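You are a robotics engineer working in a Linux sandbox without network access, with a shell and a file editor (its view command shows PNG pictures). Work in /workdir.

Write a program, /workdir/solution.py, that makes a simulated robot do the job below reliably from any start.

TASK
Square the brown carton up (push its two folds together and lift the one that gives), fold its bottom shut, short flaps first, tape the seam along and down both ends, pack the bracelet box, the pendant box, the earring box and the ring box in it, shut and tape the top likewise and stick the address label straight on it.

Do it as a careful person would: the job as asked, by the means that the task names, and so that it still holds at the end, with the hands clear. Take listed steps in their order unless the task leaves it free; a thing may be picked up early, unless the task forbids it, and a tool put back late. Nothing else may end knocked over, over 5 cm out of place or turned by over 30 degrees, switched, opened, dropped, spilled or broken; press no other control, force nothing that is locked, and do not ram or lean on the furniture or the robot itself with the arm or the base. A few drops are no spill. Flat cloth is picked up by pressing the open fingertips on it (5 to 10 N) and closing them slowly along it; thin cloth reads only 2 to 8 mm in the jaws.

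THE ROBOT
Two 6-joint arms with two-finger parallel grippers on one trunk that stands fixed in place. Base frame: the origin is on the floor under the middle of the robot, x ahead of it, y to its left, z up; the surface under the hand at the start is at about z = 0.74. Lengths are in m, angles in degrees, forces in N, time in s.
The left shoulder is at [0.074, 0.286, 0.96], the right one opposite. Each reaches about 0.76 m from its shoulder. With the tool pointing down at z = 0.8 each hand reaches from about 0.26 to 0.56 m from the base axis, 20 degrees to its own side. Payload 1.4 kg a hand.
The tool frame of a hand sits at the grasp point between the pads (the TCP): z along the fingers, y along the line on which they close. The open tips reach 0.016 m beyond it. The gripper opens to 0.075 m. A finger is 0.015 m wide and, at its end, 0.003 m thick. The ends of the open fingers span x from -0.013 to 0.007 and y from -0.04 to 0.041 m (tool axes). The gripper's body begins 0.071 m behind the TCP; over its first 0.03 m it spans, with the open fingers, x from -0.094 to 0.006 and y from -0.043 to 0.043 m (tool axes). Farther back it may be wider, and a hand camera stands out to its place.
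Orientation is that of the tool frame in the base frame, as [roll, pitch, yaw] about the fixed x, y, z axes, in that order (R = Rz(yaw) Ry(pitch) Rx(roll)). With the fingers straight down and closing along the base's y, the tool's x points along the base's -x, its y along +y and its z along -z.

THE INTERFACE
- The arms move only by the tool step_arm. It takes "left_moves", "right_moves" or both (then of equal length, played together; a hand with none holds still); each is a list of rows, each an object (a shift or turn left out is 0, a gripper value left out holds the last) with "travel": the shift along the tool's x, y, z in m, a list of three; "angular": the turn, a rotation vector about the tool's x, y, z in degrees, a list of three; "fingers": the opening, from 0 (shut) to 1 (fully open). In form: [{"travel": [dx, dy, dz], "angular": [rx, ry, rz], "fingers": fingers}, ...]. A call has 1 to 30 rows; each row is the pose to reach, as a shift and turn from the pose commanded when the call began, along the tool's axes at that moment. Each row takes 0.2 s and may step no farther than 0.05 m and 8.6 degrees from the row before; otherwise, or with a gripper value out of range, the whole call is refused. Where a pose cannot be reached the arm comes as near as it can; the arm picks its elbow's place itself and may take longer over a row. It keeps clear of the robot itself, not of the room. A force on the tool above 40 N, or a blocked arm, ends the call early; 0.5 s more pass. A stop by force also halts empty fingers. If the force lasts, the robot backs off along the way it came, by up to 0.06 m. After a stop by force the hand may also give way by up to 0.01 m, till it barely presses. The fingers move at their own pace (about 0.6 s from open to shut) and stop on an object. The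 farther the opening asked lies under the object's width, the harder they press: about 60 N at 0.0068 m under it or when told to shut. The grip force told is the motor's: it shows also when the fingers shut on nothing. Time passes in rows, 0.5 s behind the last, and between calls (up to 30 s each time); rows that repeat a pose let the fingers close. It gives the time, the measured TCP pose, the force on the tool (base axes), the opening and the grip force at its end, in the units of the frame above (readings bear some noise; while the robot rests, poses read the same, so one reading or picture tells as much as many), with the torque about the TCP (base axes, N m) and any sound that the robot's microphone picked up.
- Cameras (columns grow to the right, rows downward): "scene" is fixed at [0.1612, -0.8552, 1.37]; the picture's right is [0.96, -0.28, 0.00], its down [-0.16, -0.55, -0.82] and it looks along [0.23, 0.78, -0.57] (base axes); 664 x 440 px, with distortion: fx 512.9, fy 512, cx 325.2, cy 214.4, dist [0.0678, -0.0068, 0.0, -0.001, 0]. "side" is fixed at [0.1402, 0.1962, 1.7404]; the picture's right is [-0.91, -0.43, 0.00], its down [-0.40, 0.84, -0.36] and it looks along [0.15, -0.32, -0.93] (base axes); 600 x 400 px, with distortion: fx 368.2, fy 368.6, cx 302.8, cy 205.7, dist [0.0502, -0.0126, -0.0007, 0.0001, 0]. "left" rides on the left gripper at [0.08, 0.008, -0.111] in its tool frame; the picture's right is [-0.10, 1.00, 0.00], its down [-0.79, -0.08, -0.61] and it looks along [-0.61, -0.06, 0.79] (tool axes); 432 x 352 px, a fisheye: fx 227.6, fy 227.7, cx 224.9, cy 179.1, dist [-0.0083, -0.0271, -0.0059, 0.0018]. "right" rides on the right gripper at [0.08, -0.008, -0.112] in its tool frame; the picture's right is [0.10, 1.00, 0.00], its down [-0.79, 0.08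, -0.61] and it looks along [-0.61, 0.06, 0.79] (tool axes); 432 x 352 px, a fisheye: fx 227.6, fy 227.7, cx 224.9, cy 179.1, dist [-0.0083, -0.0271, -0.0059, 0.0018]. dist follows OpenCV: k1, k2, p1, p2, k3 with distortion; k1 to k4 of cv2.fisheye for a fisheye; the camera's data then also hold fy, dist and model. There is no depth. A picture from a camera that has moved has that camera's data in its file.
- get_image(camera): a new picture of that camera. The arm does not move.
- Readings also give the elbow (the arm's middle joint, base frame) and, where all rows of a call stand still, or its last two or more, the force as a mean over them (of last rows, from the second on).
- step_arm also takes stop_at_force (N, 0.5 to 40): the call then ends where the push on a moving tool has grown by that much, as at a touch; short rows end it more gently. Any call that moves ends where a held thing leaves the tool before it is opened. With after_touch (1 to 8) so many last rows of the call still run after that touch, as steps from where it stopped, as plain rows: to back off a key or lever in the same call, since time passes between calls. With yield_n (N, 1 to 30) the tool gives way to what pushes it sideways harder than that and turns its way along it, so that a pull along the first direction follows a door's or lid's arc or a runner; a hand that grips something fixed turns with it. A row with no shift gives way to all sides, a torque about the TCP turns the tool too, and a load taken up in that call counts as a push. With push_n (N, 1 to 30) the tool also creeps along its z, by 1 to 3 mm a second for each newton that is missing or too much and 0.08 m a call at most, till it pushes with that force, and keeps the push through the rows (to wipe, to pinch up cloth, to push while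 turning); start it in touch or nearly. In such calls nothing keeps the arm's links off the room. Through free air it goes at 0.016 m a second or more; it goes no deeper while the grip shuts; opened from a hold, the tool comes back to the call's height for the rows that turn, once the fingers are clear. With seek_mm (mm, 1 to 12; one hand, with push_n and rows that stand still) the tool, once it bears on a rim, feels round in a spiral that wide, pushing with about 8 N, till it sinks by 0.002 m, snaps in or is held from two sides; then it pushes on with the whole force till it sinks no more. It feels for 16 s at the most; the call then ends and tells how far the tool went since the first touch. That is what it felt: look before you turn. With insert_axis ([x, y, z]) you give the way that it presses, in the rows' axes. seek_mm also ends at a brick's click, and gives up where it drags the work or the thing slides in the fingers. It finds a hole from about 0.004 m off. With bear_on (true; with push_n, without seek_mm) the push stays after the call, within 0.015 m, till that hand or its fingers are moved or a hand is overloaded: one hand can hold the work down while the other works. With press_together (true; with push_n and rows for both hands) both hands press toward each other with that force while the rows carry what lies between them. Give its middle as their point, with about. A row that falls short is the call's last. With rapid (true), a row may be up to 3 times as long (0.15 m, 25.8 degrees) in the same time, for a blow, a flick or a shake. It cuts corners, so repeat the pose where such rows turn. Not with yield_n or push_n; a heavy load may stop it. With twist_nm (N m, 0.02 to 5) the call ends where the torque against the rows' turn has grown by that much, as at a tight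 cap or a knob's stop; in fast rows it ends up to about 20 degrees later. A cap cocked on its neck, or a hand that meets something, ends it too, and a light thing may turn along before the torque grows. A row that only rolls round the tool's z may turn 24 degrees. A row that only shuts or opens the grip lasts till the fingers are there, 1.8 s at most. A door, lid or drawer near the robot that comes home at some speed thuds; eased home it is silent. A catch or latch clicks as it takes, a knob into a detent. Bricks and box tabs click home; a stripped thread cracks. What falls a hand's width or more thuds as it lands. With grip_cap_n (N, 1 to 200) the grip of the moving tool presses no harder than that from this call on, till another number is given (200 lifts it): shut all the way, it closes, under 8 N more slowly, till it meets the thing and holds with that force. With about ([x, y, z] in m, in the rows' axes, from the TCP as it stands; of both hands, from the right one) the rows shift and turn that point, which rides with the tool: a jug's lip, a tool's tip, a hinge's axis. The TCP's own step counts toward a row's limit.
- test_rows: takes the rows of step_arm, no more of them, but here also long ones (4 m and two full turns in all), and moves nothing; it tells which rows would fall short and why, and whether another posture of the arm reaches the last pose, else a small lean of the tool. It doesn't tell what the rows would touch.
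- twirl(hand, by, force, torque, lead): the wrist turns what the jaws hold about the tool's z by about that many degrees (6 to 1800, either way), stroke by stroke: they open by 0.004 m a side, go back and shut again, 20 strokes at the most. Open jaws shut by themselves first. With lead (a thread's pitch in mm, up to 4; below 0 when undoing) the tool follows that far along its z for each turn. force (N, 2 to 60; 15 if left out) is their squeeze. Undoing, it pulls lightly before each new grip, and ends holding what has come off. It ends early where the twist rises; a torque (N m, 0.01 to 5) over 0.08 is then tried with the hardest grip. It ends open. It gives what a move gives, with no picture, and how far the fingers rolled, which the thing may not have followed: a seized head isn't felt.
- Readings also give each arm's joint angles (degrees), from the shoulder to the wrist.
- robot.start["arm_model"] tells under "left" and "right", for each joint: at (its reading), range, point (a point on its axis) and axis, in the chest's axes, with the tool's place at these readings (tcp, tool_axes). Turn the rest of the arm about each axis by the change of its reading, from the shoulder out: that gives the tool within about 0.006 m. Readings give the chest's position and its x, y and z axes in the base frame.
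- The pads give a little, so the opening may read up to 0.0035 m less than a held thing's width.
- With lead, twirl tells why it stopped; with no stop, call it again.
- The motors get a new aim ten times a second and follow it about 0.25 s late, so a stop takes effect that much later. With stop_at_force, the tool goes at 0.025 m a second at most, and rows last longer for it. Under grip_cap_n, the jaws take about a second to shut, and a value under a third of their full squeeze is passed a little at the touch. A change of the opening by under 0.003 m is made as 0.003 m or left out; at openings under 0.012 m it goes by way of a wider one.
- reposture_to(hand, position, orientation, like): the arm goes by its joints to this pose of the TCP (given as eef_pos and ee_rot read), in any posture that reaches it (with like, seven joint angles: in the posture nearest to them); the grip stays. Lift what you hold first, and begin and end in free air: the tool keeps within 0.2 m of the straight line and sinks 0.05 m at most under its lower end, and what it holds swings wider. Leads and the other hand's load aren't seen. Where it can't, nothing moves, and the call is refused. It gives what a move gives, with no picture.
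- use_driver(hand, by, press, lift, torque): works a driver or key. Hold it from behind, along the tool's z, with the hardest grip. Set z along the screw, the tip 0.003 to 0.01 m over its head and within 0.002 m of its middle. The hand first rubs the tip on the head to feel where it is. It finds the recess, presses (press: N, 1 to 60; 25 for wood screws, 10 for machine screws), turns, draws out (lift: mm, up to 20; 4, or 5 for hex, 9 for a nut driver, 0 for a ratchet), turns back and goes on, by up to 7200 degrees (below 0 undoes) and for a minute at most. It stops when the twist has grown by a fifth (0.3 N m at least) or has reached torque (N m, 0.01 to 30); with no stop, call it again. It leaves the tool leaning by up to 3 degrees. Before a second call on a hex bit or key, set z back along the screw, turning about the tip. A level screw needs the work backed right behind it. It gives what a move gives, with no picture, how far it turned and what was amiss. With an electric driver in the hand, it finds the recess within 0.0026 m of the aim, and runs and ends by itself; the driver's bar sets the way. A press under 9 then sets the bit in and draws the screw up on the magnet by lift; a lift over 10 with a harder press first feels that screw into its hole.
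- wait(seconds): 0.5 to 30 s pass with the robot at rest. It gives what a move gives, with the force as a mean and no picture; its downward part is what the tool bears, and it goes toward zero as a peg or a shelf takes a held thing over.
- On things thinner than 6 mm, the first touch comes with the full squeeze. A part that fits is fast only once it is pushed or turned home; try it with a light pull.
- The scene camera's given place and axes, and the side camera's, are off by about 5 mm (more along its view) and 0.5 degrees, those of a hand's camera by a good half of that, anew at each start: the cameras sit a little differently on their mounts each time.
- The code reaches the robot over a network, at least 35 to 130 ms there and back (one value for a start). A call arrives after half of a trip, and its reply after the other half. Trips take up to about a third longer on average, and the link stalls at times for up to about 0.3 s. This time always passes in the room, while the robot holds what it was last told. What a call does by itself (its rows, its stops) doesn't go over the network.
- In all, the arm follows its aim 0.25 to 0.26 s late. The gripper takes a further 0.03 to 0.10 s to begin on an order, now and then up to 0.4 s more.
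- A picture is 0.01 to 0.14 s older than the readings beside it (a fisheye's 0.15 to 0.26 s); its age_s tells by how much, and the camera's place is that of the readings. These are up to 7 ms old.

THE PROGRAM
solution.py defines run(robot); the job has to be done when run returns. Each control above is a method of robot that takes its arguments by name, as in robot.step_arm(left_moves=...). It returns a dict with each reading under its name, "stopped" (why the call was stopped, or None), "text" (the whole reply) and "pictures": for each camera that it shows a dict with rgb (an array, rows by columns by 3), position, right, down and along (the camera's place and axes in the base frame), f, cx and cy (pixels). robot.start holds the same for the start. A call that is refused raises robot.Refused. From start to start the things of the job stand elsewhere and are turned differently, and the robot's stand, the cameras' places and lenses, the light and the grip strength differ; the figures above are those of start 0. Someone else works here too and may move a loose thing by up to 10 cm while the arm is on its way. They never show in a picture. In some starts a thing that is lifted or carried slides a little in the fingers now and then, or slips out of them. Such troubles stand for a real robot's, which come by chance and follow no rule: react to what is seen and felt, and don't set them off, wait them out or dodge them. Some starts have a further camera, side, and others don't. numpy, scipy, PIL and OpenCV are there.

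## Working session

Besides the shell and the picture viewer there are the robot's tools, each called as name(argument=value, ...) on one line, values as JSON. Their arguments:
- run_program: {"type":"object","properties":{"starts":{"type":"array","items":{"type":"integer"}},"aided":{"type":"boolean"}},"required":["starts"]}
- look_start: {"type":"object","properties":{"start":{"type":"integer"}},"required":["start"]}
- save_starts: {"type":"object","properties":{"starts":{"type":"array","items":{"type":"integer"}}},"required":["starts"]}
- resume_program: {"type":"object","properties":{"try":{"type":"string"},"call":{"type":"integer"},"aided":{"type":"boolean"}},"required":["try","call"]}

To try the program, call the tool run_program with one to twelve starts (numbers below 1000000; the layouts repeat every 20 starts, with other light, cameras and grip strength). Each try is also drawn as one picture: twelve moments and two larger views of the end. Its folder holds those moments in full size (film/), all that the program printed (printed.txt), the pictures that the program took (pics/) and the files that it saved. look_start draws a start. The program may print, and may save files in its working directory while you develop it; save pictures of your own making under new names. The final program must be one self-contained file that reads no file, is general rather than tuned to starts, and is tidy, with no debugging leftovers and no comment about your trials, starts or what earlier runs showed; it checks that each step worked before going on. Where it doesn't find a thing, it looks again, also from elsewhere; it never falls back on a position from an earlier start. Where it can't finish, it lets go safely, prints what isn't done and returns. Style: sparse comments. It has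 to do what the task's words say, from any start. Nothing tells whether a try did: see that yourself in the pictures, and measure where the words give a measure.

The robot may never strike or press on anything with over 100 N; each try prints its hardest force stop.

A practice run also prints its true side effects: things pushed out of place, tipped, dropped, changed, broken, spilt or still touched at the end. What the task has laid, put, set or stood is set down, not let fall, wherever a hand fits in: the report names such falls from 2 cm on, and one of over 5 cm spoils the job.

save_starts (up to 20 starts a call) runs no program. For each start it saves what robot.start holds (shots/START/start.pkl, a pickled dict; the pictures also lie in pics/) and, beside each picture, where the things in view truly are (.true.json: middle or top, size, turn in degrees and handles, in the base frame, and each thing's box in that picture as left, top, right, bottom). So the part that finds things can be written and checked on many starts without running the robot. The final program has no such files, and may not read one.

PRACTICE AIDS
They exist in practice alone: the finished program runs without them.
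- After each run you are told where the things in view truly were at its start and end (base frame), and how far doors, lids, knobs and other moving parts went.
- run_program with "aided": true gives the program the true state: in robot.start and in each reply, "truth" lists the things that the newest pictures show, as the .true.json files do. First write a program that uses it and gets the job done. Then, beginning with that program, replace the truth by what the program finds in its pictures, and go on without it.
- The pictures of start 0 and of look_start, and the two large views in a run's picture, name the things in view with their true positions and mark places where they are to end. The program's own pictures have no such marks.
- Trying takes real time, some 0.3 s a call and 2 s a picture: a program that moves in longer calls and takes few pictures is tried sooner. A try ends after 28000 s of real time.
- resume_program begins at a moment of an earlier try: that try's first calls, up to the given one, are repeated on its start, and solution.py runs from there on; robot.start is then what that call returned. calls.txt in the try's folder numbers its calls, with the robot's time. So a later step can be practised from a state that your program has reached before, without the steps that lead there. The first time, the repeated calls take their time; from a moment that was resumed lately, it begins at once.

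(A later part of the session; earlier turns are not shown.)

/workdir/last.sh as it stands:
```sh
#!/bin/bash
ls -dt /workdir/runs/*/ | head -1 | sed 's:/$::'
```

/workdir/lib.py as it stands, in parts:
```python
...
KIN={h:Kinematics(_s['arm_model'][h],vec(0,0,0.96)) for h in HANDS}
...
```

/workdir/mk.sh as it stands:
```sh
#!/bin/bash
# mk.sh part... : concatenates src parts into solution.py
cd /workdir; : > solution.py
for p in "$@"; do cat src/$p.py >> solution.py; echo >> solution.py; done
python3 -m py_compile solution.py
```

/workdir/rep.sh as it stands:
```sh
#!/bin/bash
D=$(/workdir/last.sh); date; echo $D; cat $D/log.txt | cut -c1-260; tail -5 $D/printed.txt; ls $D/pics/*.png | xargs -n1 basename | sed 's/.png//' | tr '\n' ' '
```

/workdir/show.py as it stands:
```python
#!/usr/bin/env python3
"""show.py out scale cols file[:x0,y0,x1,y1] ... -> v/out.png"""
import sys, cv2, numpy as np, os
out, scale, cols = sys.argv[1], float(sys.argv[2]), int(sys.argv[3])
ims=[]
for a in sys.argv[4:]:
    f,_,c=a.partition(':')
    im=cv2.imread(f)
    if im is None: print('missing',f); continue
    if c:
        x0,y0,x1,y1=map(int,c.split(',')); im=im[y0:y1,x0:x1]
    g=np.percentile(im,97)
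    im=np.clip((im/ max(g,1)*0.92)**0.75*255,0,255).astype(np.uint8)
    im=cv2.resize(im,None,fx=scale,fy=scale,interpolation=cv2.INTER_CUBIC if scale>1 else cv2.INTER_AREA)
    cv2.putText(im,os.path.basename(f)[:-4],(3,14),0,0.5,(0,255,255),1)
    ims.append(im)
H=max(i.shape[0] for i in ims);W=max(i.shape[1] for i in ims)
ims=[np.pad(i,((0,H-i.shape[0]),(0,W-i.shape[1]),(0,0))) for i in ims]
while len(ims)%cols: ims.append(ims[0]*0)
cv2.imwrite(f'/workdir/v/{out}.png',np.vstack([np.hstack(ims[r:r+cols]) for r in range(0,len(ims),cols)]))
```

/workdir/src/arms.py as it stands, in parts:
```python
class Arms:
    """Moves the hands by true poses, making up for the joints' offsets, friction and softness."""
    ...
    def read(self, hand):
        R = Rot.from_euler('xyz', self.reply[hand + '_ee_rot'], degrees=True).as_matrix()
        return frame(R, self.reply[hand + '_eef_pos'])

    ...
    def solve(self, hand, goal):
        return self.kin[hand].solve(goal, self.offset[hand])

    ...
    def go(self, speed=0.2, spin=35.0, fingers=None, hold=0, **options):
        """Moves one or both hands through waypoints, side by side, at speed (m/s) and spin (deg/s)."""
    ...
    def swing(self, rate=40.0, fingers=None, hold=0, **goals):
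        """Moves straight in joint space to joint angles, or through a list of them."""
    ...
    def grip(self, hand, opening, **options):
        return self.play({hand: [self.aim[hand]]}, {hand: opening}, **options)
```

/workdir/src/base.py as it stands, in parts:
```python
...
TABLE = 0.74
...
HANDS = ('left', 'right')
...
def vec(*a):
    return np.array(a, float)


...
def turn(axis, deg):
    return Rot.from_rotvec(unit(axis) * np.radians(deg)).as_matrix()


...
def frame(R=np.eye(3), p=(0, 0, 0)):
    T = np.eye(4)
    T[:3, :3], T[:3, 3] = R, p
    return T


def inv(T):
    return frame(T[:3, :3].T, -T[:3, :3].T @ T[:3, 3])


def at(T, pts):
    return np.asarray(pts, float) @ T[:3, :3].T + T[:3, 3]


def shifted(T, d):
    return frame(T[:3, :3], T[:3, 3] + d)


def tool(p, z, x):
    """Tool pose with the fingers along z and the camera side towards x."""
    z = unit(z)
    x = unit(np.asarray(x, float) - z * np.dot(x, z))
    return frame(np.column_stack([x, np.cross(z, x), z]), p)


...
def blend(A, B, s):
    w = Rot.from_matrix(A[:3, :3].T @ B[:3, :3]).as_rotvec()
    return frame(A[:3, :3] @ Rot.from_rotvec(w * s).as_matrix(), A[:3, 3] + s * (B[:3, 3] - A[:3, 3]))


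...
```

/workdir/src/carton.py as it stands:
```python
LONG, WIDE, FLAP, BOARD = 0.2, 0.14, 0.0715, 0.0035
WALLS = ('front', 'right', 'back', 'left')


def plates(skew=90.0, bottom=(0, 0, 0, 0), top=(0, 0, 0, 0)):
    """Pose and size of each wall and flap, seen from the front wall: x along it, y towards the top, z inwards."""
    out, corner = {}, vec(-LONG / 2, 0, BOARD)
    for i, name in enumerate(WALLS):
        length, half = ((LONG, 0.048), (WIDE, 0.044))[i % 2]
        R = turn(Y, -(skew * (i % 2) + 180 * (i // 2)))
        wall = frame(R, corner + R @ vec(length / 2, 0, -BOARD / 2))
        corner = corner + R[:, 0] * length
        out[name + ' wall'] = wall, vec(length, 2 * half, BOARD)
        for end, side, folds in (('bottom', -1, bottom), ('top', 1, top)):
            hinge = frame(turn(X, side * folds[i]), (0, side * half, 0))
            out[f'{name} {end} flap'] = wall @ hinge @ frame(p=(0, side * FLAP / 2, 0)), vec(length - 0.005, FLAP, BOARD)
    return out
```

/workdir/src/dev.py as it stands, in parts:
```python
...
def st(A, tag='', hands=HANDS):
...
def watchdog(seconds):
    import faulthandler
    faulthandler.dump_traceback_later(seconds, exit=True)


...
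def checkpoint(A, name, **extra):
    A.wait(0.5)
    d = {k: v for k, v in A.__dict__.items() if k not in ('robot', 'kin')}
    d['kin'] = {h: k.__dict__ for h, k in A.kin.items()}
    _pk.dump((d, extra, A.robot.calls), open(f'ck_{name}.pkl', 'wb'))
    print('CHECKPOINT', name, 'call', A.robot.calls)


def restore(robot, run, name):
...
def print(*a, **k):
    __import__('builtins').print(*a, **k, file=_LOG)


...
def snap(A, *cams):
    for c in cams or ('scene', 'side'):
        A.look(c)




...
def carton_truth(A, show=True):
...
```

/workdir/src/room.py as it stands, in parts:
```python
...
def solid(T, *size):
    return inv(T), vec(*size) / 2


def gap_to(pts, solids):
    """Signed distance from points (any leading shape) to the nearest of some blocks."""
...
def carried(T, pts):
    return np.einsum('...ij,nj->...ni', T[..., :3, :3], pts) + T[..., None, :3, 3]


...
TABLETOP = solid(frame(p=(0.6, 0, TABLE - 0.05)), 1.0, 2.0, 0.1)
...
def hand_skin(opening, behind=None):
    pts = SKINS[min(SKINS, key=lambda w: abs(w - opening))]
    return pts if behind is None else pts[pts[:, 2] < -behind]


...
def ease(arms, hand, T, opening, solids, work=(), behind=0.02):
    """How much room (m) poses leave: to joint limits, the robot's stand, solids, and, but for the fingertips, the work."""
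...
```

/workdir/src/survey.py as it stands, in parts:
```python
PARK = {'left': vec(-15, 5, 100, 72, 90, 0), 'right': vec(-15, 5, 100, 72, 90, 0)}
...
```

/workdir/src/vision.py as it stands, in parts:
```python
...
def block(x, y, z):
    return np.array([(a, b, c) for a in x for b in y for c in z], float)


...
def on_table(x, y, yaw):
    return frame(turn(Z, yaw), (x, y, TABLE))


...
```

resume_program(try="034_start17", call=64, aided=true)

```text
start 17: the program ran to its end; ended at 242 s after 35 calls; force stops 0; side effects: parcel front bottom is still touched; picture: runs/035_start17/film.png
truly, at the start (base frame, m): brown carton middle [0.468, -0.131, 0.742], turned -91.0 degrees; bracelet box middle [0.666, -0.05, 0.753], turned 44.0 degrees; brown carton inside top [0.426, -0.131, 0.813], turned -91.0 degrees; pendant box middle [0.543, 0.116, 0.755], turned 130.0 degrees; earring box middle [0.398, 0.126, 0.754], turned -22.0 degrees; ring box middle [0.356, 0.236, 0.759], turned -83.0 degrees; address label middle [0.639, 0.101, 0.815], turned -88.0 degrees; brown carton front bottom flap middle [0.384, -0.13, 0.742], turned to 0.0 degrees (shut 90.0, open 0.0); brown carton left bottom flap middle [0.389, -0.1, 0.748], turned to 0.0 degrees (shut 90.0, open 0.0); brown carton back bottom flap middle [0.382, -0.27, 0.751], turned to 0.0 degrees (shut 90.0, open 0.0); care box middle [0.475, 0.455, 0.755], turned -90.0 degrees; brown carton left wall middle [0.469, -0.101, 0.748], turned to 2.0 degrees (shut 90.0, open 0.0); brown carton right bottom flap middle [0.386, -0.3, 0.744], turned to -0.0 degrees (shut 90.0, open 0.0); brown carton back wall middle [0.466, -0.271, 0.751], turned to 178.0 degrees (shut 90.0, open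 0.0); brown carton right wall middle [0.466, -0.302, 0.744], turned to 2.0 degrees (shut 90.0, open 0.0); brown carton left top flap middle [0.549, -0.103, 0.748], turned to 0.0 degrees (shut 90.0, open 0.0)
truly, at the end (base frame, m): brown carton middle [0.479, -0.128, 0.742], turned -88.0 degrees; bracelet box middle [0.666, -0.05, 0.753], turned 44.0 degrees; brown carton inside top [0.437, -0.129, 0.814], turned -88.0 degrees; pendant box middle [0.543, 0.116, 0.755], turned 130.0 degrees; earring box middle [0.398, 0.126, 0.754], turned -22.0 degrees; ring box middle [0.356, 0.236, 0.759], turned -83.0 degrees; address label middle [0.639, 0.101, 0.815], turned -88.0 degrees; brown carton front bottom flap middle [0.395, -0.13, 0.742], turned to -0.1 degrees (shut 90.0, open 0.0); brown carton left bottom flap middle [0.397, -0.045, 0.812], turned to 0.1 degrees (shut 90.0, open 0.0); brown carton right wall middle [0.482, -0.246, 0.811], turned to 76.2 degrees (shut 90.0, open 0.0); brown carton right bottom flap middle [0.402, -0.247, 0.811], turned to 1.2 degrees (shut 90.0, open 0.0); brown carton left wall middle [0.477, -0.042, 0.812], turned to 76.2 degrees (shut 90.0, open 0.0); brown carton right top flap middle [0.562, -0.244, 0.811], turned to -0.0 degrees (shut 90.0, open 0.0); brown carton back bottom flap middle [0.396, -0.163, 0.882], turned to -1.0 degrees (shut 90.0, open 0.0); brown carton back wall middle [0.48, -0.161, 0.882], turned to 103.8 degrees (shut 90.0, open 0.0); red tape gun middle [0.509, -0.485, 0.769], turned 21.0 degrees
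truly, parts that move: brown carton front bottom flap turns from 90 (shut) to 0 (open) degrees: 0 at the start, -0.1 to 0 on the way, -0.1 at the end; brown carton left bottom flap turns from 90 (shut) to 0 (open) degrees: 0 at the start, 0 to 0.1 on the way, 0.1 at the end; brown carton back bottom flap turns from 90 (shut) to 0 (open) degrees: 0 at the start, -1.2 to 0 on the way, -1 at the end; brown carton left wall turns from 90 (shut) to 0 (open) degrees: 2 at the start, 2 to 122.7 on the way, 76.2 at the end; brown carton right bottom flap turns from 90 (shut) to 0 (open) degrees: -0 at the start, -0 to 5.9 on the way, 1.2 at the end; brown carton back wall turns from 90 (shut) to 0 (open) degrees: 178 at the start, 57.3 to 178 on the way, 103.8 at the end; brown carton right wall turns from 90 (shut) to 0 (open) degrees: 2 at the start, 2 to 122.7 on the way, 76.2 at the end; brown carton left top flap turns from 90 (shut) to 0 (open) degrees: 0 at the start, 0 to 0 on the way, 0 at the end
```

```bash
cd /workdir; ./rep.sh
```

```text
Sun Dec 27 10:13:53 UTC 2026
/workdir/runs/035_start17
    carton c[ 0.487 -0.122  0.814] rpy[ -0.1   0.1 -87.7] skew 54 bot[-0.1, 1.4, -1.1, 0.1] top[nan, nan, 0.0, 0.0] n10 err0.7
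113 0.5 111.8 -> 59.2 59.2 
113 5 112.2 -> 64.0 64.0 
113 30 113.4 -> 65.9 65.9 
113 30 112.4 -> 65.9 65.9 
123 0.5 121.7 -> 70.8 70.7 
123 10 122.7 -> 76.2 76.2 
086_scene 087_side 091_side 
```

```bash
cd /workdir
cat > t.py <<'E'
exec(open('lib.py').read()); exec(open('src/room.py').read()); exec(open('src/carton.py').read())
import time
A=Arms.__new__(Arms); A.kin=KIN; A.offset={h:np.zeros(6) for h in HANDS}
W=0.05
def grasp(side,cone,az,sx,c=(0,0)):
    lean=turn(X,az)@Y; n=-side*X
    z=n*np.cos(np.radians(cone))+lean*np.sin(np.radians(cone)); x=sx*(lean*np.cos(np.radians(cone))-n*np.sin(np.radians(cone)))
    T=tool((side*0.1035,*c),z,x); return shifted(T,-0.016*T[:3,2]+sx*0.0065*T[:3,0])
def Kpose(x,y,yaw,ang,lift,lo=-0.1195,hi=0.1195):
    R=turn(Z,yaw)@turn(X,ang); h=-min((block((0,),(lo,hi),(-0.0735,0.0735))@R.T)[:,2])
    return frame(R,(x,y,TABLE+h+lift))
opts=[(cone,az,sx) for cone in (20,35,50,65,80) for az in range(0,360,10) for sx in (1,-1)]
def best(a0,a1,p0,p1,c,lo,hi,obst,h,side):
    Ks=np.array([Kpose(*(vec(*p0)*(1-s)+vec(*p1)*s),a0+(a1-a0)*s,0.015*(0<s<1),lo,hi) for s in (0,0.5,1)])
    G=np.array([grasp(side,*o,c) for o in opts])
    own=gap_to(carried(G,hand_skin(W,0.02)),[solid(frame(p=(0,(lo+hi)/2,0)),0.207,hi-lo,0.147)]).min(-1)
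    T=Ks[None]@G[:,None]; room=A.solve(h,T)[1].min(1); ok=np.flatnonzero((own>0.006)&(room>-15))
    if not len(ok): return -99,None
    e=ease(A,h,T[ok],W,obst).min(1); i=e.argmax(); return e[i]*1000,opts[ok[i]]
for name,a0,a1,lo,hi in (('T1',0,-90,-0.1195,0.1195),('T2',-90,-180,-0.05,0.1195),('T3',-180,-270,-0.05,0.1195)):
  for p0,p1 in (((0.39,-0.17,-90),(0.37,-0.17,-80)),((0.39,-0.17,-90),(0.33,-0.17,-90)),((0.39,-0.2,-100),(0.37,-0.17,-90)),((0.48,-0.2,-90),(0.40,-0.17,-80)),((0.48,-0.1,-115),(0.40,-0.1,-100)),((0.42,-0.1,-80),(0.38,-0.1,-80))):
    F=on_table(*p0); obst=[solid(F@frame(p=(0.35,0,0)),0.3,0.5,0.12),solid(F@frame(p=(-0.33,0,0)),0.3,0.5,0.08)]
    s=''
    for cz in (0,0.025,0.04):
        c=(0,cz) if name=='T1' else (0,-cz) if name=='T3' else (-cz/2,0)
        r=[best(a0,a1,p0,p1,c,lo,hi,obst,h,side) for h,side in (('left',-1),('right',1))]
        s+=f' | {r[0][0]:.0f} {r[0][1]} {r[1][0]:.0f} {r[1][1]}'.replace(', ',',')
    P(name,p0,p1,s)
E
time python3 t.py
```

```text
T1 (0.39, -0.17, -90) (0.37, -0.17, -80)  | 10 (35,280,1) -31 (50,330,-1) | 31 (35,300,1) -5 (65,340,-1) | 43 (35,310,1) -1 (50,350,-1)
T1 (0.39, -0.17, -90) (0.33, -0.17, -90)  | 8 (35,290,1) -25 (65,310,-1) | 29 (35,300,1) 1 (65,330,-1) | 39 (35,310,1) 10 (65,340,-1)
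T1 (0.39, -0.2, -100) (0.37, -0.17, -90)  | -1 (35,290,1) -30 (50,320,-1) | 13 (20,340,1) -6 (65,330,-1) | 20 (35,310,1) 3 (65,340,-1)
T1 (0.48, -0.2, -90) (0.4, -0.17, -80)  | 8 (35,280,1) -32 (65,350,-1) | 31 (35,300,1) -11 (65,350,-1) | 42 (35,310,1) 4 (65,350,-1)
T1 (0.48, -0.1, -115) (0.4, -0.1, -100)  | -10 (20,340,1) -24 (65,310,-1) | 13 (20,340,1) 1 (65,330,-1) | 24 (65,350,-1) 11 (80,340,-1)
T1 (0.42, -0.1, -80) (0.38, -0.1, -80)  | 8 (35,290,1) -31 (50,330,-1) | 30 (35,300,1) -5 (65,340,-1) | 39 (35,310,1) 0 (65,340,-1)
T2 (0.39, -0.17, -90) (0.37, -0.17, -80)  | 8 (35,70,1) 12 (65,70,-1) | 8 (35,70,1) 12 (65,70,-1) | 8 (35,70,1) 12 (65,70,-1)
T2 (0.39, -0.17, -90) (0.33, -0.17, -90)  | 8 (35,70,1) 12 (80,60,-1) | 8 (35,70,1) 13 (80,60,-1) | 8 (35,70,1) 15 (80,60,-1)
T2 (0.39, -0.2, -100) (0.37, -0.17, -90)  | 8 (35,70,1) 16 (65,60,-1) | 10 (35,80,1) 13 (65,60,-1) | 10 (35,80,1) 10 (65,60,-1)
T2 (0.48, -0.2, -90) (0.4, -0.17, -80)  | 10 (35,80,1) 20 (80,70,-1) | 10 (35,80,1) 17 (65,80,-1) | 10 (35,80,1) 20 (65,80,-1)
T2 (0.48, -0.1, -115) (0.4, -0.1, -100)  | 27 (65,70,-1) 6 (80,70,-1) | 26 (65,70,-1) 8 (80,70,-1) | 26 (65,80,-1) 12 (65,70,-1)
T2 (0.42, -0.1, -80) (0.38, -0.1, -80)  | 6 (35,60,1) 23 (80,70,-1) | 8 (35,70,1) 26 (80,70,-1) | 8 (35,70,1) 23 (80,70,-1)
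T3 (0.39, -0.17, -90) (0.37, -0.17, -80)  | -16 (35,110,1) -30 (50,140,-1) | -16 (35,110,1) -7 (65,160,-1) | -17 (35,110,1) -5 (65,160,-1)
T3 (0.39, -0.17, -90) (0.33, -0.17, -90)  | -16 (35,110,1) -14 (80,130,-1) | -16 (35,110,1) -8 (80,140,-1) | -16 (35,110,1) 5 (80,150,-1)
T3 (0.39, -0.2, -100) (0.37, -0.17, -90)  | -19 (65,130,-1) -25 (50,130,-1) | -11 (65,150,-1) 1 (65,150,-1) | -9 (65,150,-1) 9 (65,150,-1)
T3 (0.48, -0.2, -90) (0.4, -0.17, -80)  | -28 (35,110,1) -31 (50,150,-1) | -23 (35,120,1) -5 (65,160,-1) | -18 (35,130,1) 9 (80,160,-1)
T3 (0.48, -0.1, -115) (0.4, -0.1, -100)  | -16 (65,170,-1) -22 (80,130,-1) | 9 (65,170,-1) -8 (80,140,-1) | 21 (80,170,-1) 11 (80,160,-1)
T3 (0.42, -0.1, -80) (0.38, -0.1, -80)  | -16 (35,110,1) -30 (50,140,-1) | -16 (35,110,1) -12 (65,160,-1) | -16 (35,110,1) 17 (80,160,-1)
real	0m6.286s
user	0m6.006s
sys	0m0.300s
```

```bash
cd /workdir; python3 - <<'E'
s=open('t.py').read()
s=s.replace("W=0.05","W=0.025")
s=s.replace("""    T=Ks[None]@G[:,None]; room""","""    T=Ks[None]@G[:,None]; Ke=Kpose(*p1,a0+(a1-a0)*PART,0,lo,hi); Km=Kpose(*p1,a0+(a1-a0)*PART/2,0,lo,hi)
    cc=vec(side*0.1035,*c)
    for j,K in ((1,Km),(2,Ke)): T[:,j]=K@G; T[:,j,:3,3]+=at(Ks[j],cc)-at(K,cc)
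    room""")
s=s.replace("for name,a0","PART=float(sys.argv[1])/90\nfor name,a0")
open('t.py','w').write(s)
E
python3 t.py 65
```

```text
T1 (0.39, -0.17, -90) (0.37, -0.17, -80)  | 13 (35,270,1) 1 (80,310,-1) | 35 (35,280,1) 20 (80,320,-1) | 48 (35,290,1) 27 (65,330,-1)
T1 (0.39, -0.17, -90) (0.33, -0.17, -90)  | 13 (35,270,1) 22 (80,310,-1) | 34 (35,280,1) 24 (80,320,-1) | 46 (35,300,1) 34 (65,320,-1)
T1 (0.39, -0.2, -100) (0.37, -0.17, -90)  | 13 (35,270,1) 12 (80,310,-1) | 33 (35,290,1) 19 (65,320,-1) | 46 (35,300,1) 26 (65,320,-1)
T1 (0.48, -0.2, -90) (0.4, -0.17, -80)  | 13 (35,270,1) -11 (80,310,-1) | 35 (35,280,1) 12 (65,330,-1) | 48 (35,290,1) 35 (80,330,-1)
T1 (0.48, -0.1, -115) (0.4, -0.1, -100)  | -1 (65,310,-1) 3 (65,300,-1) | 25 (65,330,-1) 12 (65,320,-1) | 41 (35,320,1) 25 (35,320,1)
T1 (0.42, -0.1, -80) (0.38, -0.1, -80)  | 13 (35,270,1) 1 (65,310,-1) | 34 (35,280,1) 19 (80,320,-1) | 46 (35,300,1) 37 (80,330,-1)
T2 (0.39, -0.17, -90) (0.37, -0.17, -80)  | 12 (35,60,1) 28 (80,50,-1) | 28 (50,10,1) 30 (80,50,-1) | 35 (50,20,1) 32 (80,50,-1)
T2 (0.39, -0.17, -90) (0.33, -0.17, -90)  | 12 (35,60,1) 39 (80,40,-1) | 12 (35,60,1) 36 (80,40,-1) | 35 (50,20,1) 34 (80,40,-1)
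T2 (0.39, -0.2, -100) (0.37, -0.17, -90)  | 12 (35,60,1) 29 (80,40,-1) | 12 (35,60,1) 26 (65,50,-1) | 12 (35,60,1) 27 (65,50,-1)
T2 (0.48, -0.2, -90) (0.4, -0.17, -80)  | 12 (35,60,1) 48 (80,60,-1) | 12 (35,60,1) 57 (80,60,-1) | 27 (50,20,1) 57 (80,60,-1)
T2 (0.48, -0.1, -115) (0.4, -0.1, -100)  | 26 (65,50,-1) 20 (65,60,-1) | 27 (65,50,-1) 20 (65,60,-1) | 27 (65,50,-1) 20 (65,60,-1)
T2 (0.42, -0.1, -80) (0.38, -0.1, -80)  | 12 (35,60,1) 44 (80,50,-1) | 23 (50,10,1) 40 (80,50,-1) | 35 (50,20,1) 39 (80,60,-1)
T3 (0.39, -0.17, -90) (0.37, -0.17, -80)  | -17 (35,90,1) 16 (80,130,-1) | -17 (35,90,1) 24 (80,140,-1) | 6 (50,100,1) 26 (80,140,-1)
T3 (0.39, -0.17, -90) (0.33, -0.17, -90)  | -17 (35,90,1) 16 (80,130,-1) | -17 (35,90,1) 24 (80,140,-1) | -15 (35,140,1) 25 (80,140,-1)
T3 (0.39, -0.2, -100) (0.37, -0.17, -90)  | -17 (35,90,1) 24 (80,130,-1) | -17 (35,90,1) 28 (80,130,-1) | -15 (35,140,1) 22 (80,130,-1)
T3 (0.48, -0.2, -90) (0.4, -0.17, -80)  | -17 (35,90,1) 12 (80,130,-1) | -17 (35,90,1) 33 (80,140,-1) | -15 (35,140,1) 42 (80,150,-1)
T3 (0.48, -0.1, -115) (0.4, -0.1, -100)  | 9 (65,130,-1) -11 (80,130,-1) | 24 (65,160,-1) 4 (65,150,-1) | 24 (65,150,-1) 16 (80,160,-1)
T3 (0.42, -0.1, -80) (0.38, -0.1, -80)  | -17 (35,90,1) 16 (80,130,-1) | -17 (35,90,1) 25 (80,140,-1) | 3 (50,100,1) 34 (80,150,-1)
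```

```bash
cd /workdir; cat > t.py <<'E'
exec(open('lib.py').read()); exec(open('src/room.py').read()); exec(open('src/carton.py').read())
A=Arms.__new__(Arms); A.kin=KIN; A.offset={h:np.zeros(6) for h in HANDS}
W=0.025
def Kpose(x,y,yaw,ang,lift,lo=-0.1195,hi=0.1195):
    R=turn(Z,yaw)@turn(X,ang); h=-min((block((0,),(lo,hi),(-0.0735,0.0735))@R.T)[:,2])
    return frame(R,(x,y,TABLE+h+lift))
def grasp(a,phi,sx): 
    z=turn(Z,phi)@Y; return tool((a,-0.1195+0.015,0.0717),z,sx*np.cross(z,Z))
opts=[(a,phi,sx) for a in (-0.06,-0.03,0,0.03,0.06) for phi in range(-70,71,10) for sx in (1,-1)]
G=np.array([grasp(*o) for o in opts])
PL={n:solid(frame(p=(0,0,-0.0735))@T,*s) for n,(T,s) in plates().items()}
own=np.minimum(gap_to(carried(G,hand_skin(W)),[v for n,v in PL.items() if n!='back bottom flap' and n!='back wall']).min(-1),gap_to(carried(G,hand_skin(W,0.049)),[PL['back bottom flap'],PL['back wall']]).min(-1))
P((own>0.008).sum())
for name,hi in (('T1',0.1195),('T3',0.05)):
  for p0,p1 in (((0.39,-0.17,-90),(0.37,-0.17,-70)),((0.39,-0.2,-100),(0.37,-0.17,-70)),((0.39,-0.2,-80),(0.37,-0.17,-70)),((0.48,-0.2,-90),(0.40,-0.17,-70)),((0.48,-0.1,-115),(0.40,-0.1,-70)),((0.42,-0.1,-80),(0.38,-0.1,-70)),((0.42,-0.1,-110),(0.38,-0.1,-70))):
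    Ks=np.array([Kpose(*(vec(*p0)*(1-s)+vec(*p1)*s),-90*s,0.015*(0<s<1),-0.1195,hi) for s in (0,0.25,0.5,0.75,1)]); s=''
    for h in HANDS:
        T=Ks[None]@G[:,None]; ok=np.flatnonzero((own>0.008))
        e=ease(A,h,T[ok],W,[TABLETOP]); i=e.min(1).argmax(); s+=f' | {h} {opts[ok[i]]} {np.round(e[i]*1000).astype(int)}'
    P(name,p0,p1,s)
E
python3 t.py
```

```text
64
T1 (0.39, -0.17, -90) (0.37, -0.17, -70)  | left (-0.03, -30, -1) [-23  84  98  18  -8] | right (-0.03, -10, 1) [-55  55  99  50   8]
T1 (0.39, -0.2, -100) (0.37, -0.17, -70)  | left (-0.06, -50, -1) [-20  91 135 139 135] | right (-0.06, 0, 1) [-45  60 105  55  10]
T1 (0.39, -0.2, -80) (0.37, -0.17, -70)  | left (-0.03, -30, -1) [-20  67  63   8  -8] | right (-0.03, -20, 1) [-87  50  92  45   2]
T1 (0.48, -0.2, -90) (0.4, -0.17, -70)  | left (-0.03, -50, -1) [  8  99 139  84  78] | right (-0.03, -20, 1) [-33  60  95  42  -7]
T1 (0.48, -0.1, -115) (0.4, -0.1, -70)  | left (0.03, -40, -1) [-17  86 124  41  13] | right (-0.06, 30, 1) [  3  84 116  80   5]
T1 (0.42, -0.1, -80) (0.38, -0.1, -70)  | left (-0.06, -40, -1) [-20  87 129 115 102] | right (-0.03, -10, 1) [-41  65 101  40 -38]
T1 (0.42, -0.1, -110) (0.38, -0.1, -70)  | left (0.03, -30, -1) [-21  99 127  13 -26] | right (-0.06, 10, 1) [-20  61 112  57  -7]
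T3 (0.39, -0.17, -90) (0.37, -0.17, -70)  | left (-0.06, -20, -1) [-20  67 105  45  14] | right (-0.03, -10, 1) [-55  53  93  79  39]
T3 (0.39, -0.2, -100) (0.37, -0.17, -70)  | left (-0.06, -50, -1) [-20  82 121 149 135] | right (-0.06, 0, 1) [-45  55  92  84  41]
T3 (0.39, -0.2, -80) (0.37, -0.17, -70)  | left (-0.06, -20, -1) [-20  53  73  34  14] | right (-0.03, -20, 1) [-87  43  91  74  32]
T3 (0.48, -0.2, -90) (0.4, -0.17, -70)  | left (-0.03, -50, -1) [  8  98 139 123 112] | right (-0.03, -20, 1) [-33  60  95  71  25]
T3 (0.48, -0.1, -115) (0.4, -0.1, -70)  | left (0.03, -30, -1) [-15  89 129  36  -6] | right (-0.06, 10, 1) [ 21  66 123  82  23]
T3 (0.42, -0.1, -80) (0.38, -0.1, -70)  | left (-0.06, -40, -1) [-20  83 114 142 132] | right (-0.03, -20, 1) [-27  48  87  54   0]
T3 (0.42, -0.1, -110) (0.38, -0.1, -70)  | left (0.03, -30, -1) [-21  87 139  59  16] | right (-0.06, 10, 1) [-20  61 120  86  32]
```

```bash
cd /workdir; sed -n '/^def gun_truth/,$p' runs/032_start17/solution.py | tail -n +4; echo ------; sed -n '/^def gun_truth/,$p' runs/029_start17/solution.py | tail -n +4; ls runs/029_start17/pics runs/032_start17/pics | grep png | tr '\n' ' '
```

```text
ROLLER=vec(0.141,-0.05,0)
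def gun_pose(c,s,p,gam):
    g=np.radians(gam); x=s*np.cos(g)+Z*np.sin(g); y=s*np.sin(g)-Z*np.cos(g)
    R=np.column_stack([x,y,np.cross(x,y)]); return frame(R,c+s*p[0]+Z*p[1]-R@ROLLER)
G=tool((-0.05,-0.018,-0.002),turn(Y,-18)@-Z,X)
def run(robot):
    watchdog(900)
    A,e=restore(robot,'029_start17','gun'); F=e['F']
    A.load['right']=(6.5,at(inv(G),(0.03,0,0)))
    A.swing(left=PARK['left'])
    s=turn(Z,90)@X
    def step(tag,p,gam,f=0,speed=0.05,hold=2):
        A.go(right=gun_pose(c,s,p,gam)@G,speed=speed,spin=20,hold=hold,push=dict(right=-Z*f)); st(A,tag,['right'])
        g=A.pose('right')@inv(G); r=at(g,ROLLER)-c; print('      roller',np.round([r@s*1000,r[2]*1000],1),'tilt',np.degrees(g[2,2]).round(1),(A.aim['right']-A.joints('right')).round(1))
    for x,gam,f in ((0.478,-100,18),(0.478,-135,14),(0.478,-65,14),(0.375,-110,14)):
        c=vec(x,-0.2,0.751)
        step('near',(-0.04,0.03),gam,speed=0.12)
        step('down',(-0.04,0.012),gam,f,hold=6)
        step('roll',(0.05,0.012),gam,f,speed=0.03)
        snap(A,'scene')
        step('lift',(0.07,0.04),gam,0)
        snap(A,'scene')

------

ROLLER=vec(0.141,-0.05,0)
def gun_pose(c,s,p,gam):
    g=np.radians(gam); x=s*np.cos(g)+Z*np.sin(g); y=s*np.sin(g)-Z*np.cos(g)
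    R=np.column_stack([x,y,np.cross(x,y)]); return frame(R,c+s*p[0]+Z*p[1]-R@ROLLER)
G=tool((-0.05,-0.018,-0.002),turn(Y,-18)@-Z,X)
def run(robot):
    watchdog(900)
    A,e=restore(robot,'026_start17','cal'); F=e['F']
    gun=frame(turn(Z,21),(0.519,-0.479,0.769))@frame(p=(-0.05,-0.018,0))@frame(turn(Z,10))@frame(p=(0.05,0.018,0))
    T=gun@G; print(A.solve('right',T))
    above=shifted(T,-T[:3,2]*0.1)
    A.swing(right=A.solve('right',shifted(above,Z*0.04))[0],fingers=0.06,hold=1); st(A,'above'); snap(A,'right')
    A.go(right=[above,T],speed=0.1,hold=1); st(A,'at'); snap(A,'right')
    A.grip('right',0); st(A,'grip'); gun_truth(A)
    A.go(right=shifted(T,Z*0.1),speed=0.08,hold=2); st(A,'lift'); print(A.aim['right']-A.joints('right'),A.reply['right_moment']); snap(A,'side','right'); A.wait(); gun_truth(A)
    A.load['right']=(4.0,at(inv(G),(0.03,0,0)))
    A.go(right=shifted(T,Z*0.16),speed=0.08,hold=2); st(A,'lift2'); print(A.aim['right']-A.joints('right'),A.reply['right_moment'])
    c=vec(0.47,-0.25,0.751); s=turn(Z,100)@X
    up=gun_pose(c,s,(-0.06,0.08),-100)@G; print(A.solve('right',up))
    A.swing(right=A.solve('right',up)[0],rate=25,hold=2); st(A,'up'); print(A.aim['right']-A.joints('right'),A.reply['right_moment'])
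    A.swing(left=A.solve('left',look_pose('left',c+vec(0,-0.0,0.06),0.3,(0.6,-1,-0.3),-Z))[0],hold=1); snap(A,'scene','side','left','right'); A.wait(); gun_truth(A)
    checkpoint(A,'gun',F=F)

047_right.png 049_right.png 053_side.png 054_right.png 062_scene.png 063_side.png 064_left.png 065_right.png 076_scene.png 078_scene.png 083_scene.png 085_scene.png 090_scene.png 092_scene.png 097_scene.png 099_scene.png 
```

View /workdir/runs/032_start17/film.png

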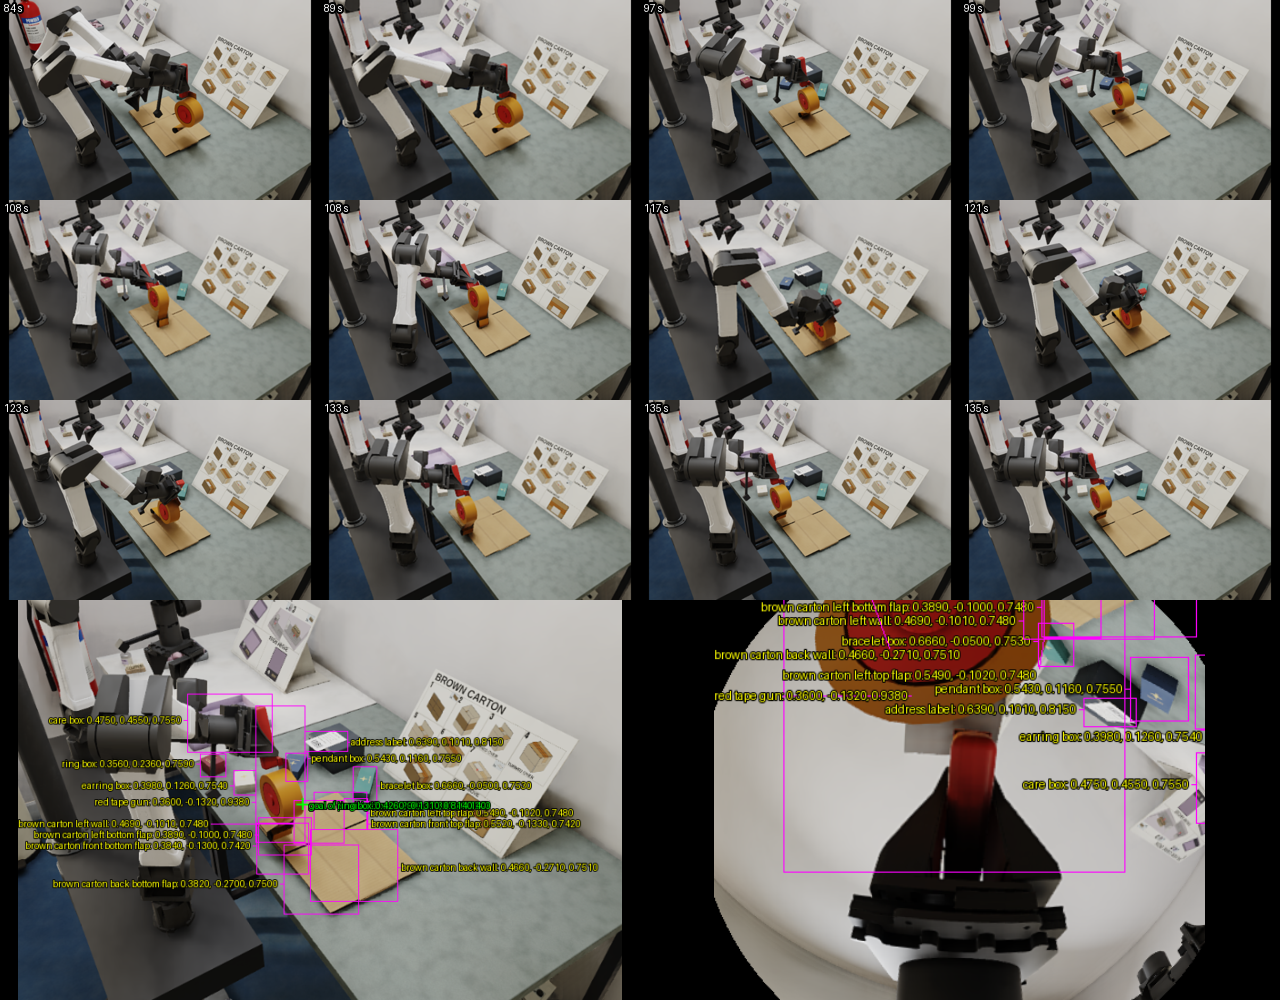

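```bash
cd /workdir; ./show.py a 2.2 2 runs/029_start17/pics/064_left.png runs/029_start17/pics/047_right.png runs/029_start17/pics/062_scene.png:150,60,520,380 runs/029_start17/pics/049_right.png
```

```text
(no output)
```

View /workdir/v/a.png

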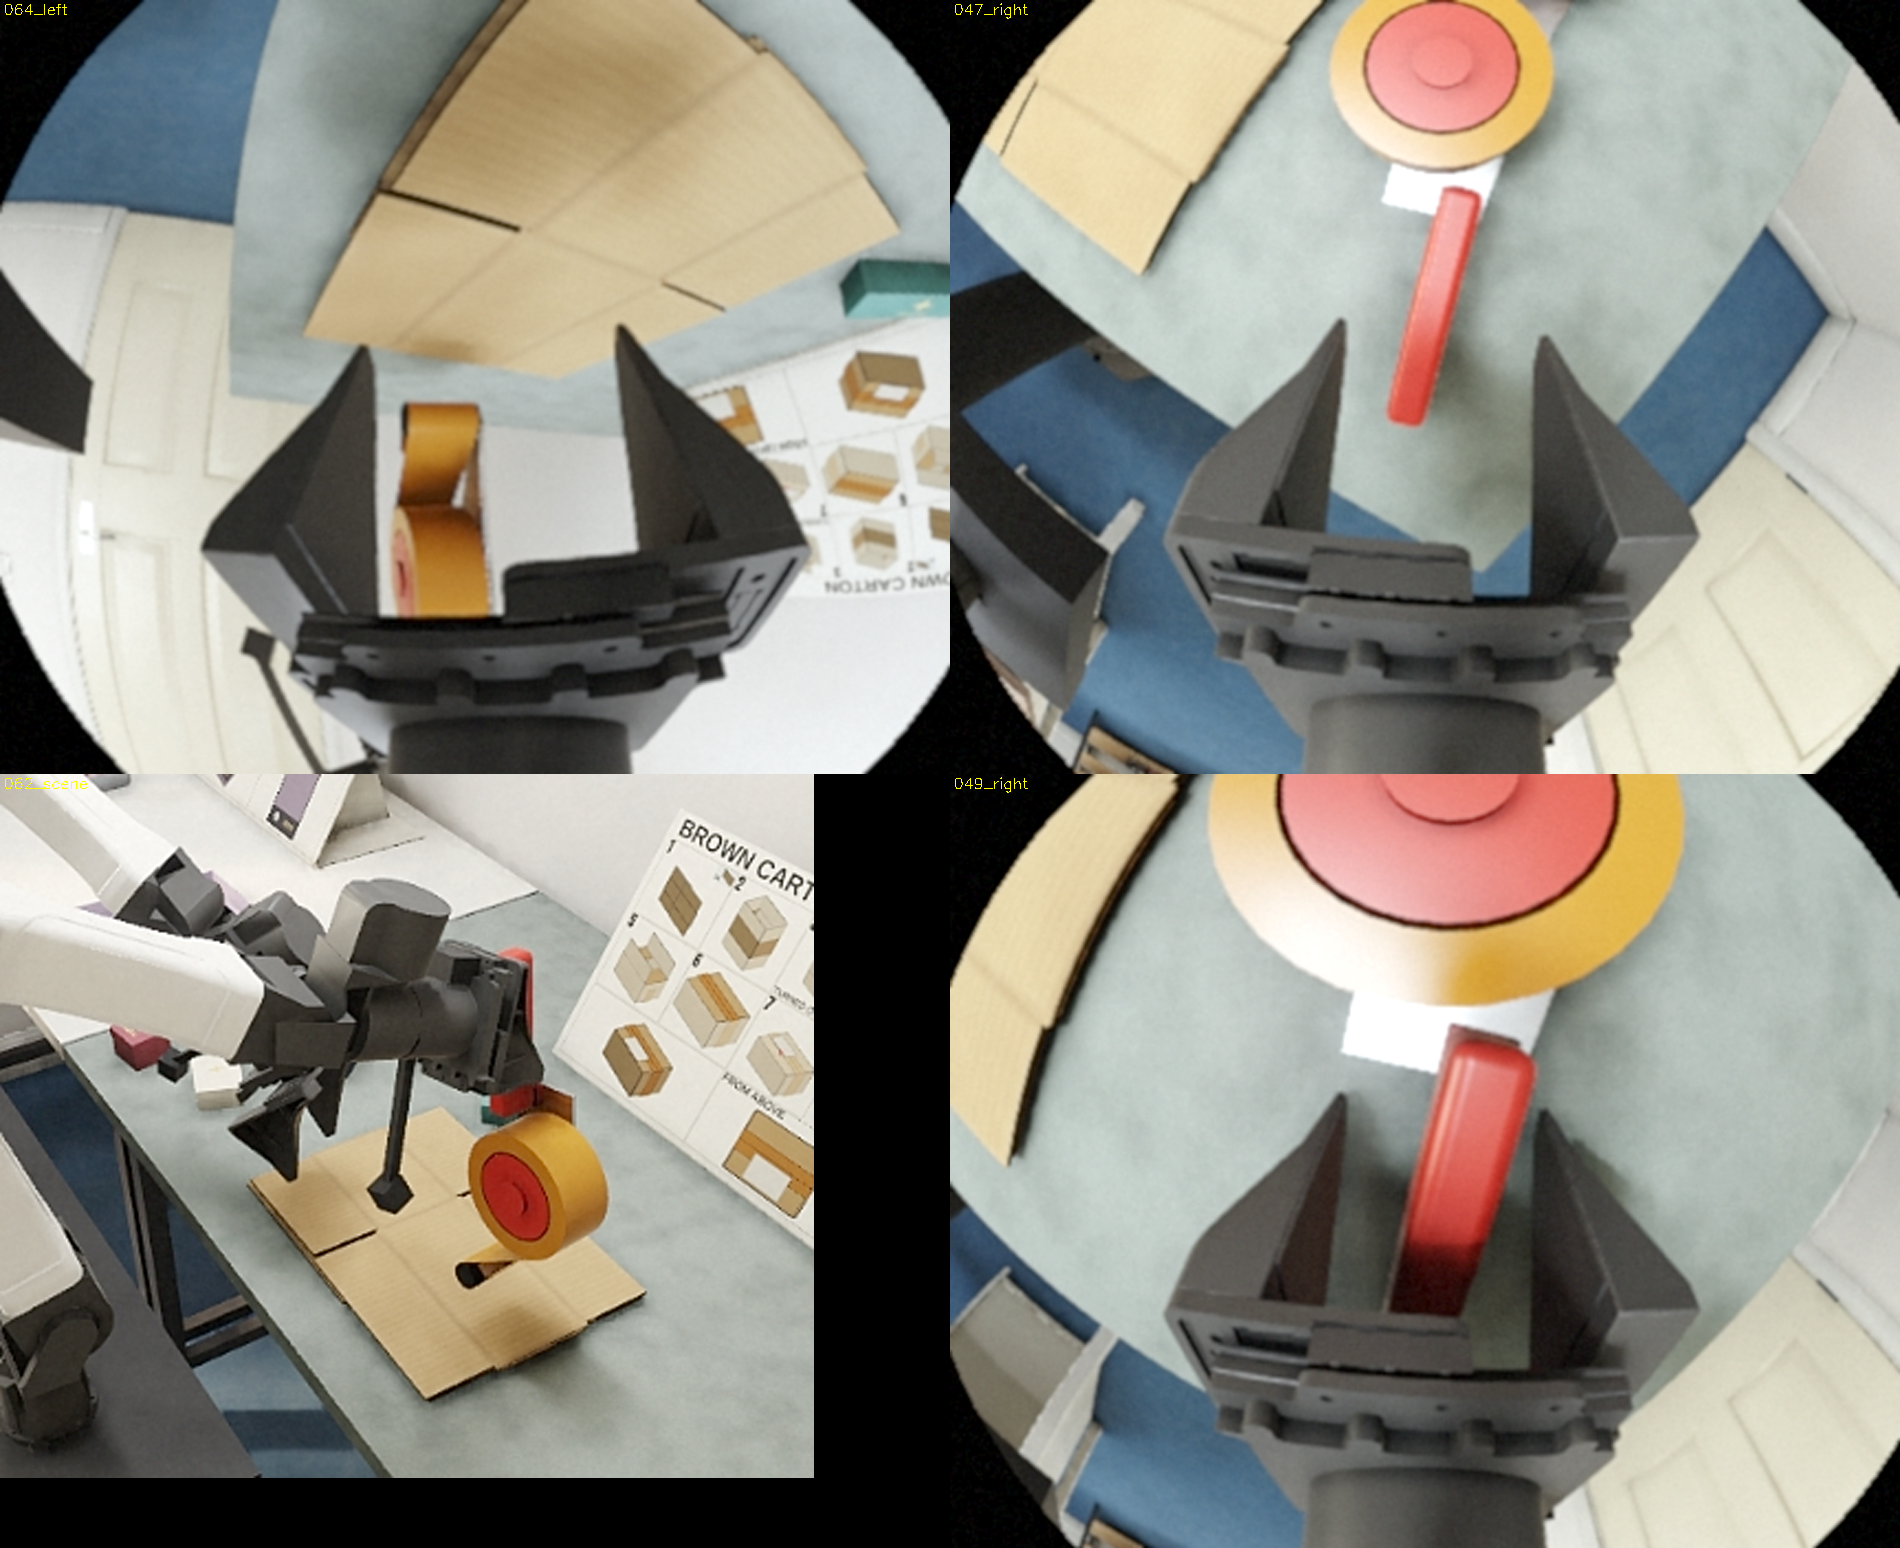

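```bash
cd /workdir; cat > src/turning.py <<'E'
HALF = vec(0.1035, 0.1195, 0.0735)
SHUT = 0.04975


def resting(R, xy, ends, lift=0.0):
    """Pose of the carton's middle when it is turned by R and its lowest edge is lift above the table."""
    corners = block((-HALF[0], HALF[0]), ends, (-HALF[2], HALF[2])) @ R.T
    return frame(R, (*xy[:2], TABLE + lift - corners[:, 2].min()))


def rolled(U, degrees, edge):
    """U tipped away from the robot about an edge that runs along its x."""
    hinge = frame(p=(0, *edge))
    return U @ hinge @ frame(turn(X, -degrees)) @ inv(hinge)


def stand_up(arms, U, depth, place, solids):
    """Takes the carton, which lies open towards -y of U, by its upper flap and stands it at place (x, y, yaw)."""
    ends, edge = (-HALF[1], depth), (depth, -HALF[2])
    first = rolled(U, 15, edge)
    last = resting(turn(Z, place[2]) @ turn(X, -90), place, ends)
    way = [first] + [resting(T[:3, :3], T[:2, 3], ends, 0.012) for T in (blend(first, last, s) for s in np.linspace(0.12, 1, 8))]
    parts = {n: solid(frame(p=(0, 0, -HALF[2])) @ T, *size) for n, (T, size) in plates().items()}
    held = [parts.pop('back bottom flap'), parts.pop('back wall')]
    grips = np.array([tool((a, -0.104, 0.0717), turn(Z, yaw) @ Y, side * turn(Z, yaw) @ X)
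                      for a in np.arange(-0.06, 0.061, 0.015) for yaw in range(-60, 61, 10) for side in (1, -1)])
    free = np.minimum(gap_to(carried(grips, hand_skin(0.03)), parts.values()).min(-1),
                      gap_to(carried(grips, hand_skin(0.03, 0.049)), held).min(-1))
    grips, free = grips[free > 0.006], free[free > 0.006]
    poses = np.array([first] * 2 + way + [last, last]) @ grips[:, None]
    poses[:, :2, :3, 3] = (U @ grips)[:, None, :3, 3]
    poses[:, [0, -1], :3, 3] -= 0.05 * poses[:, [0, -1], :3, 2]
    options = [(min(ease(arms, hand, poses[i], 0.03, solids).min(), 2.5 * free[i]), hand, i)
               for hand in HANDS for i in range(len(grips))]
    room, hand, i = max(options)
    print('stand_up', hand, round(room, 3), free[i], grips[i][:3, 2:].T)
    path = list(poses[i])
    arms.swing(**{hand: arms.solve(hand, shifted(path[0], 0.06 * Z))[0]}, fingers=0.03)
    arms.go(**{hand: path[:2]}, speed=0.1, hold=1); st(arms, 'in'); snap(arms, hand, 'side'); carton_truth(arms)
    arms.go(**{hand: path[2]}, speed=0.06); carton_truth(arms)
    arms.grip(hand, 0); st(arms, 'grip'); carton_truth(arms)
    arms.go(**{hand: path[3:-2]}, speed=0.12, spin=25, hold=1); st(arms, 'up'); snap(arms, 'scene'); carton_truth(arms)
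    arms.go(**{hand: path[-2]}, speed=0.03, hold=1); st(arms, 'down'); carton_truth(arms)
    arms.grip(hand, 0.03); carton_truth(arms)
    arms.go(**{hand: path[-1]}, speed=0.1)
E
cat > src/x.py <<'E'
def run(robot):
    watchdog(900)
    A,e=restore(robot,'034_start17','side'); snap(A); F,t=carton_truth(A)
    U=F@frame(p=(0.07*np.cos(np.radians(t))*2,0,0.0735))
    stand_up(A,U,HALF[1],(0.41,-0.15,-70),[TABLETOP])
    A.swing(**PARK); snap(A); carton_truth(A)
    checkpoint(A,'stand')
E
./mk.sh base arms vision survey room carton turning dev x
```

```text
(no output)
```

resume_program(try="034_start17", call=84, aided=true)

```text
start 17: the program ran to its end; ended at 155 s after 17 calls; force stops 0; side effects: none; picture: runs/036_start17/film.png
truly, at the start (base frame, m): brown carton middle [0.468, -0.131, 0.742], turned -91.0 degrees; bracelet box middle [0.666, -0.05, 0.753], turned 44.0 degrees; brown carton inside top [0.426, -0.131, 0.813], turned -91.0 degrees; pendant box middle [0.543, 0.116, 0.755], turned 130.0 degrees; earring box middle [0.398, 0.126, 0.754], turned -22.0 degrees; ring box middle [0.356, 0.236, 0.759], turned -83.0 degrees; address label middle [0.639, 0.101, 0.815], turned -88.0 degrees; brown carton front bottom flap middle [0.384, -0.13, 0.742], turned to 0.0 degrees (shut 90.0, open 0.0); brown carton left bottom flap middle [0.389, -0.1, 0.748], turned to 0.0 degrees (shut 90.0, open 0.0); brown carton back bottom flap middle [0.382, -0.27, 0.751], turned to 0.0 degrees (shut 90.0, open 0.0); care box middle [0.475, 0.455, 0.755], turned -90.0 degrees; brown carton left wall middle [0.469, -0.101, 0.748], turned to 2.0 degrees (shut 90.0, open 0.0); brown carton right bottom flap middle [0.386, -0.3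, 0.744], turned to -0.0 degrees (shut 90.0, open 0.0); brown carton back wall middle [0.466, -0.271, 0.751], turned to 178.0 degrees (shut 90.0, open 0.0); brown carton right wall middle [0.466, -0.302, 0.744], turned to 2.0 degrees (shut 90.0, open 0.0); brown carton left top flap middle [0.549, -0.103, 0.748], turned to 0.0 degrees (shut 90.0, open 0.0)
truly, at the end (base frame, m): brown carton middle [0.371, 0.002, 0.859], turned -52.0 degrees; bracelet box middle [0.667, -0.049, 0.753], turned 44.0 degrees; brown carton inside top [0.427, 0.046, 0.901], turned -52.0 degrees; pendant box middle [0.544, 0.119, 0.755], turned 131.0 degrees; earring box middle [0.381, 0.174, 0.754], turned -36.0 degrees; ring box middle [0.356, 0.237, 0.759], turned -81.0 degrees; address label middle [0.639, 0.101, 0.815], turned -88.0 degrees; brown carton left bottom flap middle [0.371, 0.116, 0.939], turned to -1.0 degrees (shut 90.0, open 0.0); care box middle [0.475, 0.455, 0.755], turned -90.0 degrees; brown carton left wall middle [0.371, 0.116, 0.859], turned to 79.2 degrees (shut 90.0, open 0.0); red tape gun middle [0.509, -0.485, 0.769], turned 21.0 degrees; brown carton left top flap middle [0.371, 0.115, 0.779], turned to 0.1 degrees (shut 90.0, open 0.0); brown carton back bottom flap middle [0.498, 0.069, 0.943], turned to -1.0 degrees (shut 90.0, open 0.0); brown carton back wall middle [0.498, 0.069, 0.859], turned to 100.8 degrees (shut 90.0, open 0.0); brown carton front bottom flap middle [0.371, 0.002, 0.943], turned to 0.0 degrees (shut 90.0, open 0.0); brown carton right bottom flap middle [0.496, -0.044, 0.939], turned to 1.1 degrees (shut 90.0, open 0.0)
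truly, parts that move: brown carton front bottom flap turns from 90 (shut) to 0 (open) degrees: 0 at the start, -0.1 to 0 on the way, 0 at the end; brown carton left bottom flap turns from 90 (shut) to 0 (open) degrees: 0 at the start, -1 to 0.1 on the way, -1 at the end; brown carton back bottom flap turns from 90 (shut) to 0 (open) degrees: 0 at the start, -5 to 0 on the way, -1 at the end; brown carton left wall turns from 90 (shut) to 0 (open) degrees: 2 at the start, 2 to 135 on the way, 79.2 at the end; brown carton right bottom flap turns from 90 (shut) to 0 (open) degrees: -0 at the start, -0 to 1.4 on the way, 1.1 at the end; brown carton back wall turns from 90 (shut) to 0 (open) degrees: 178 at the start, 45 to 178 on the way, 100.8 at the end; brown carton right wall turns from 90 (shut) to 0 (open) degrees: 2 at the start, 2 to 135 on the way, 80.5 at the end; brown carton left top flap turns from 90 (shut) to 0 (open) degrees: 0 at the start, 0 to 0.1 on the way, 0.1 at the end
```

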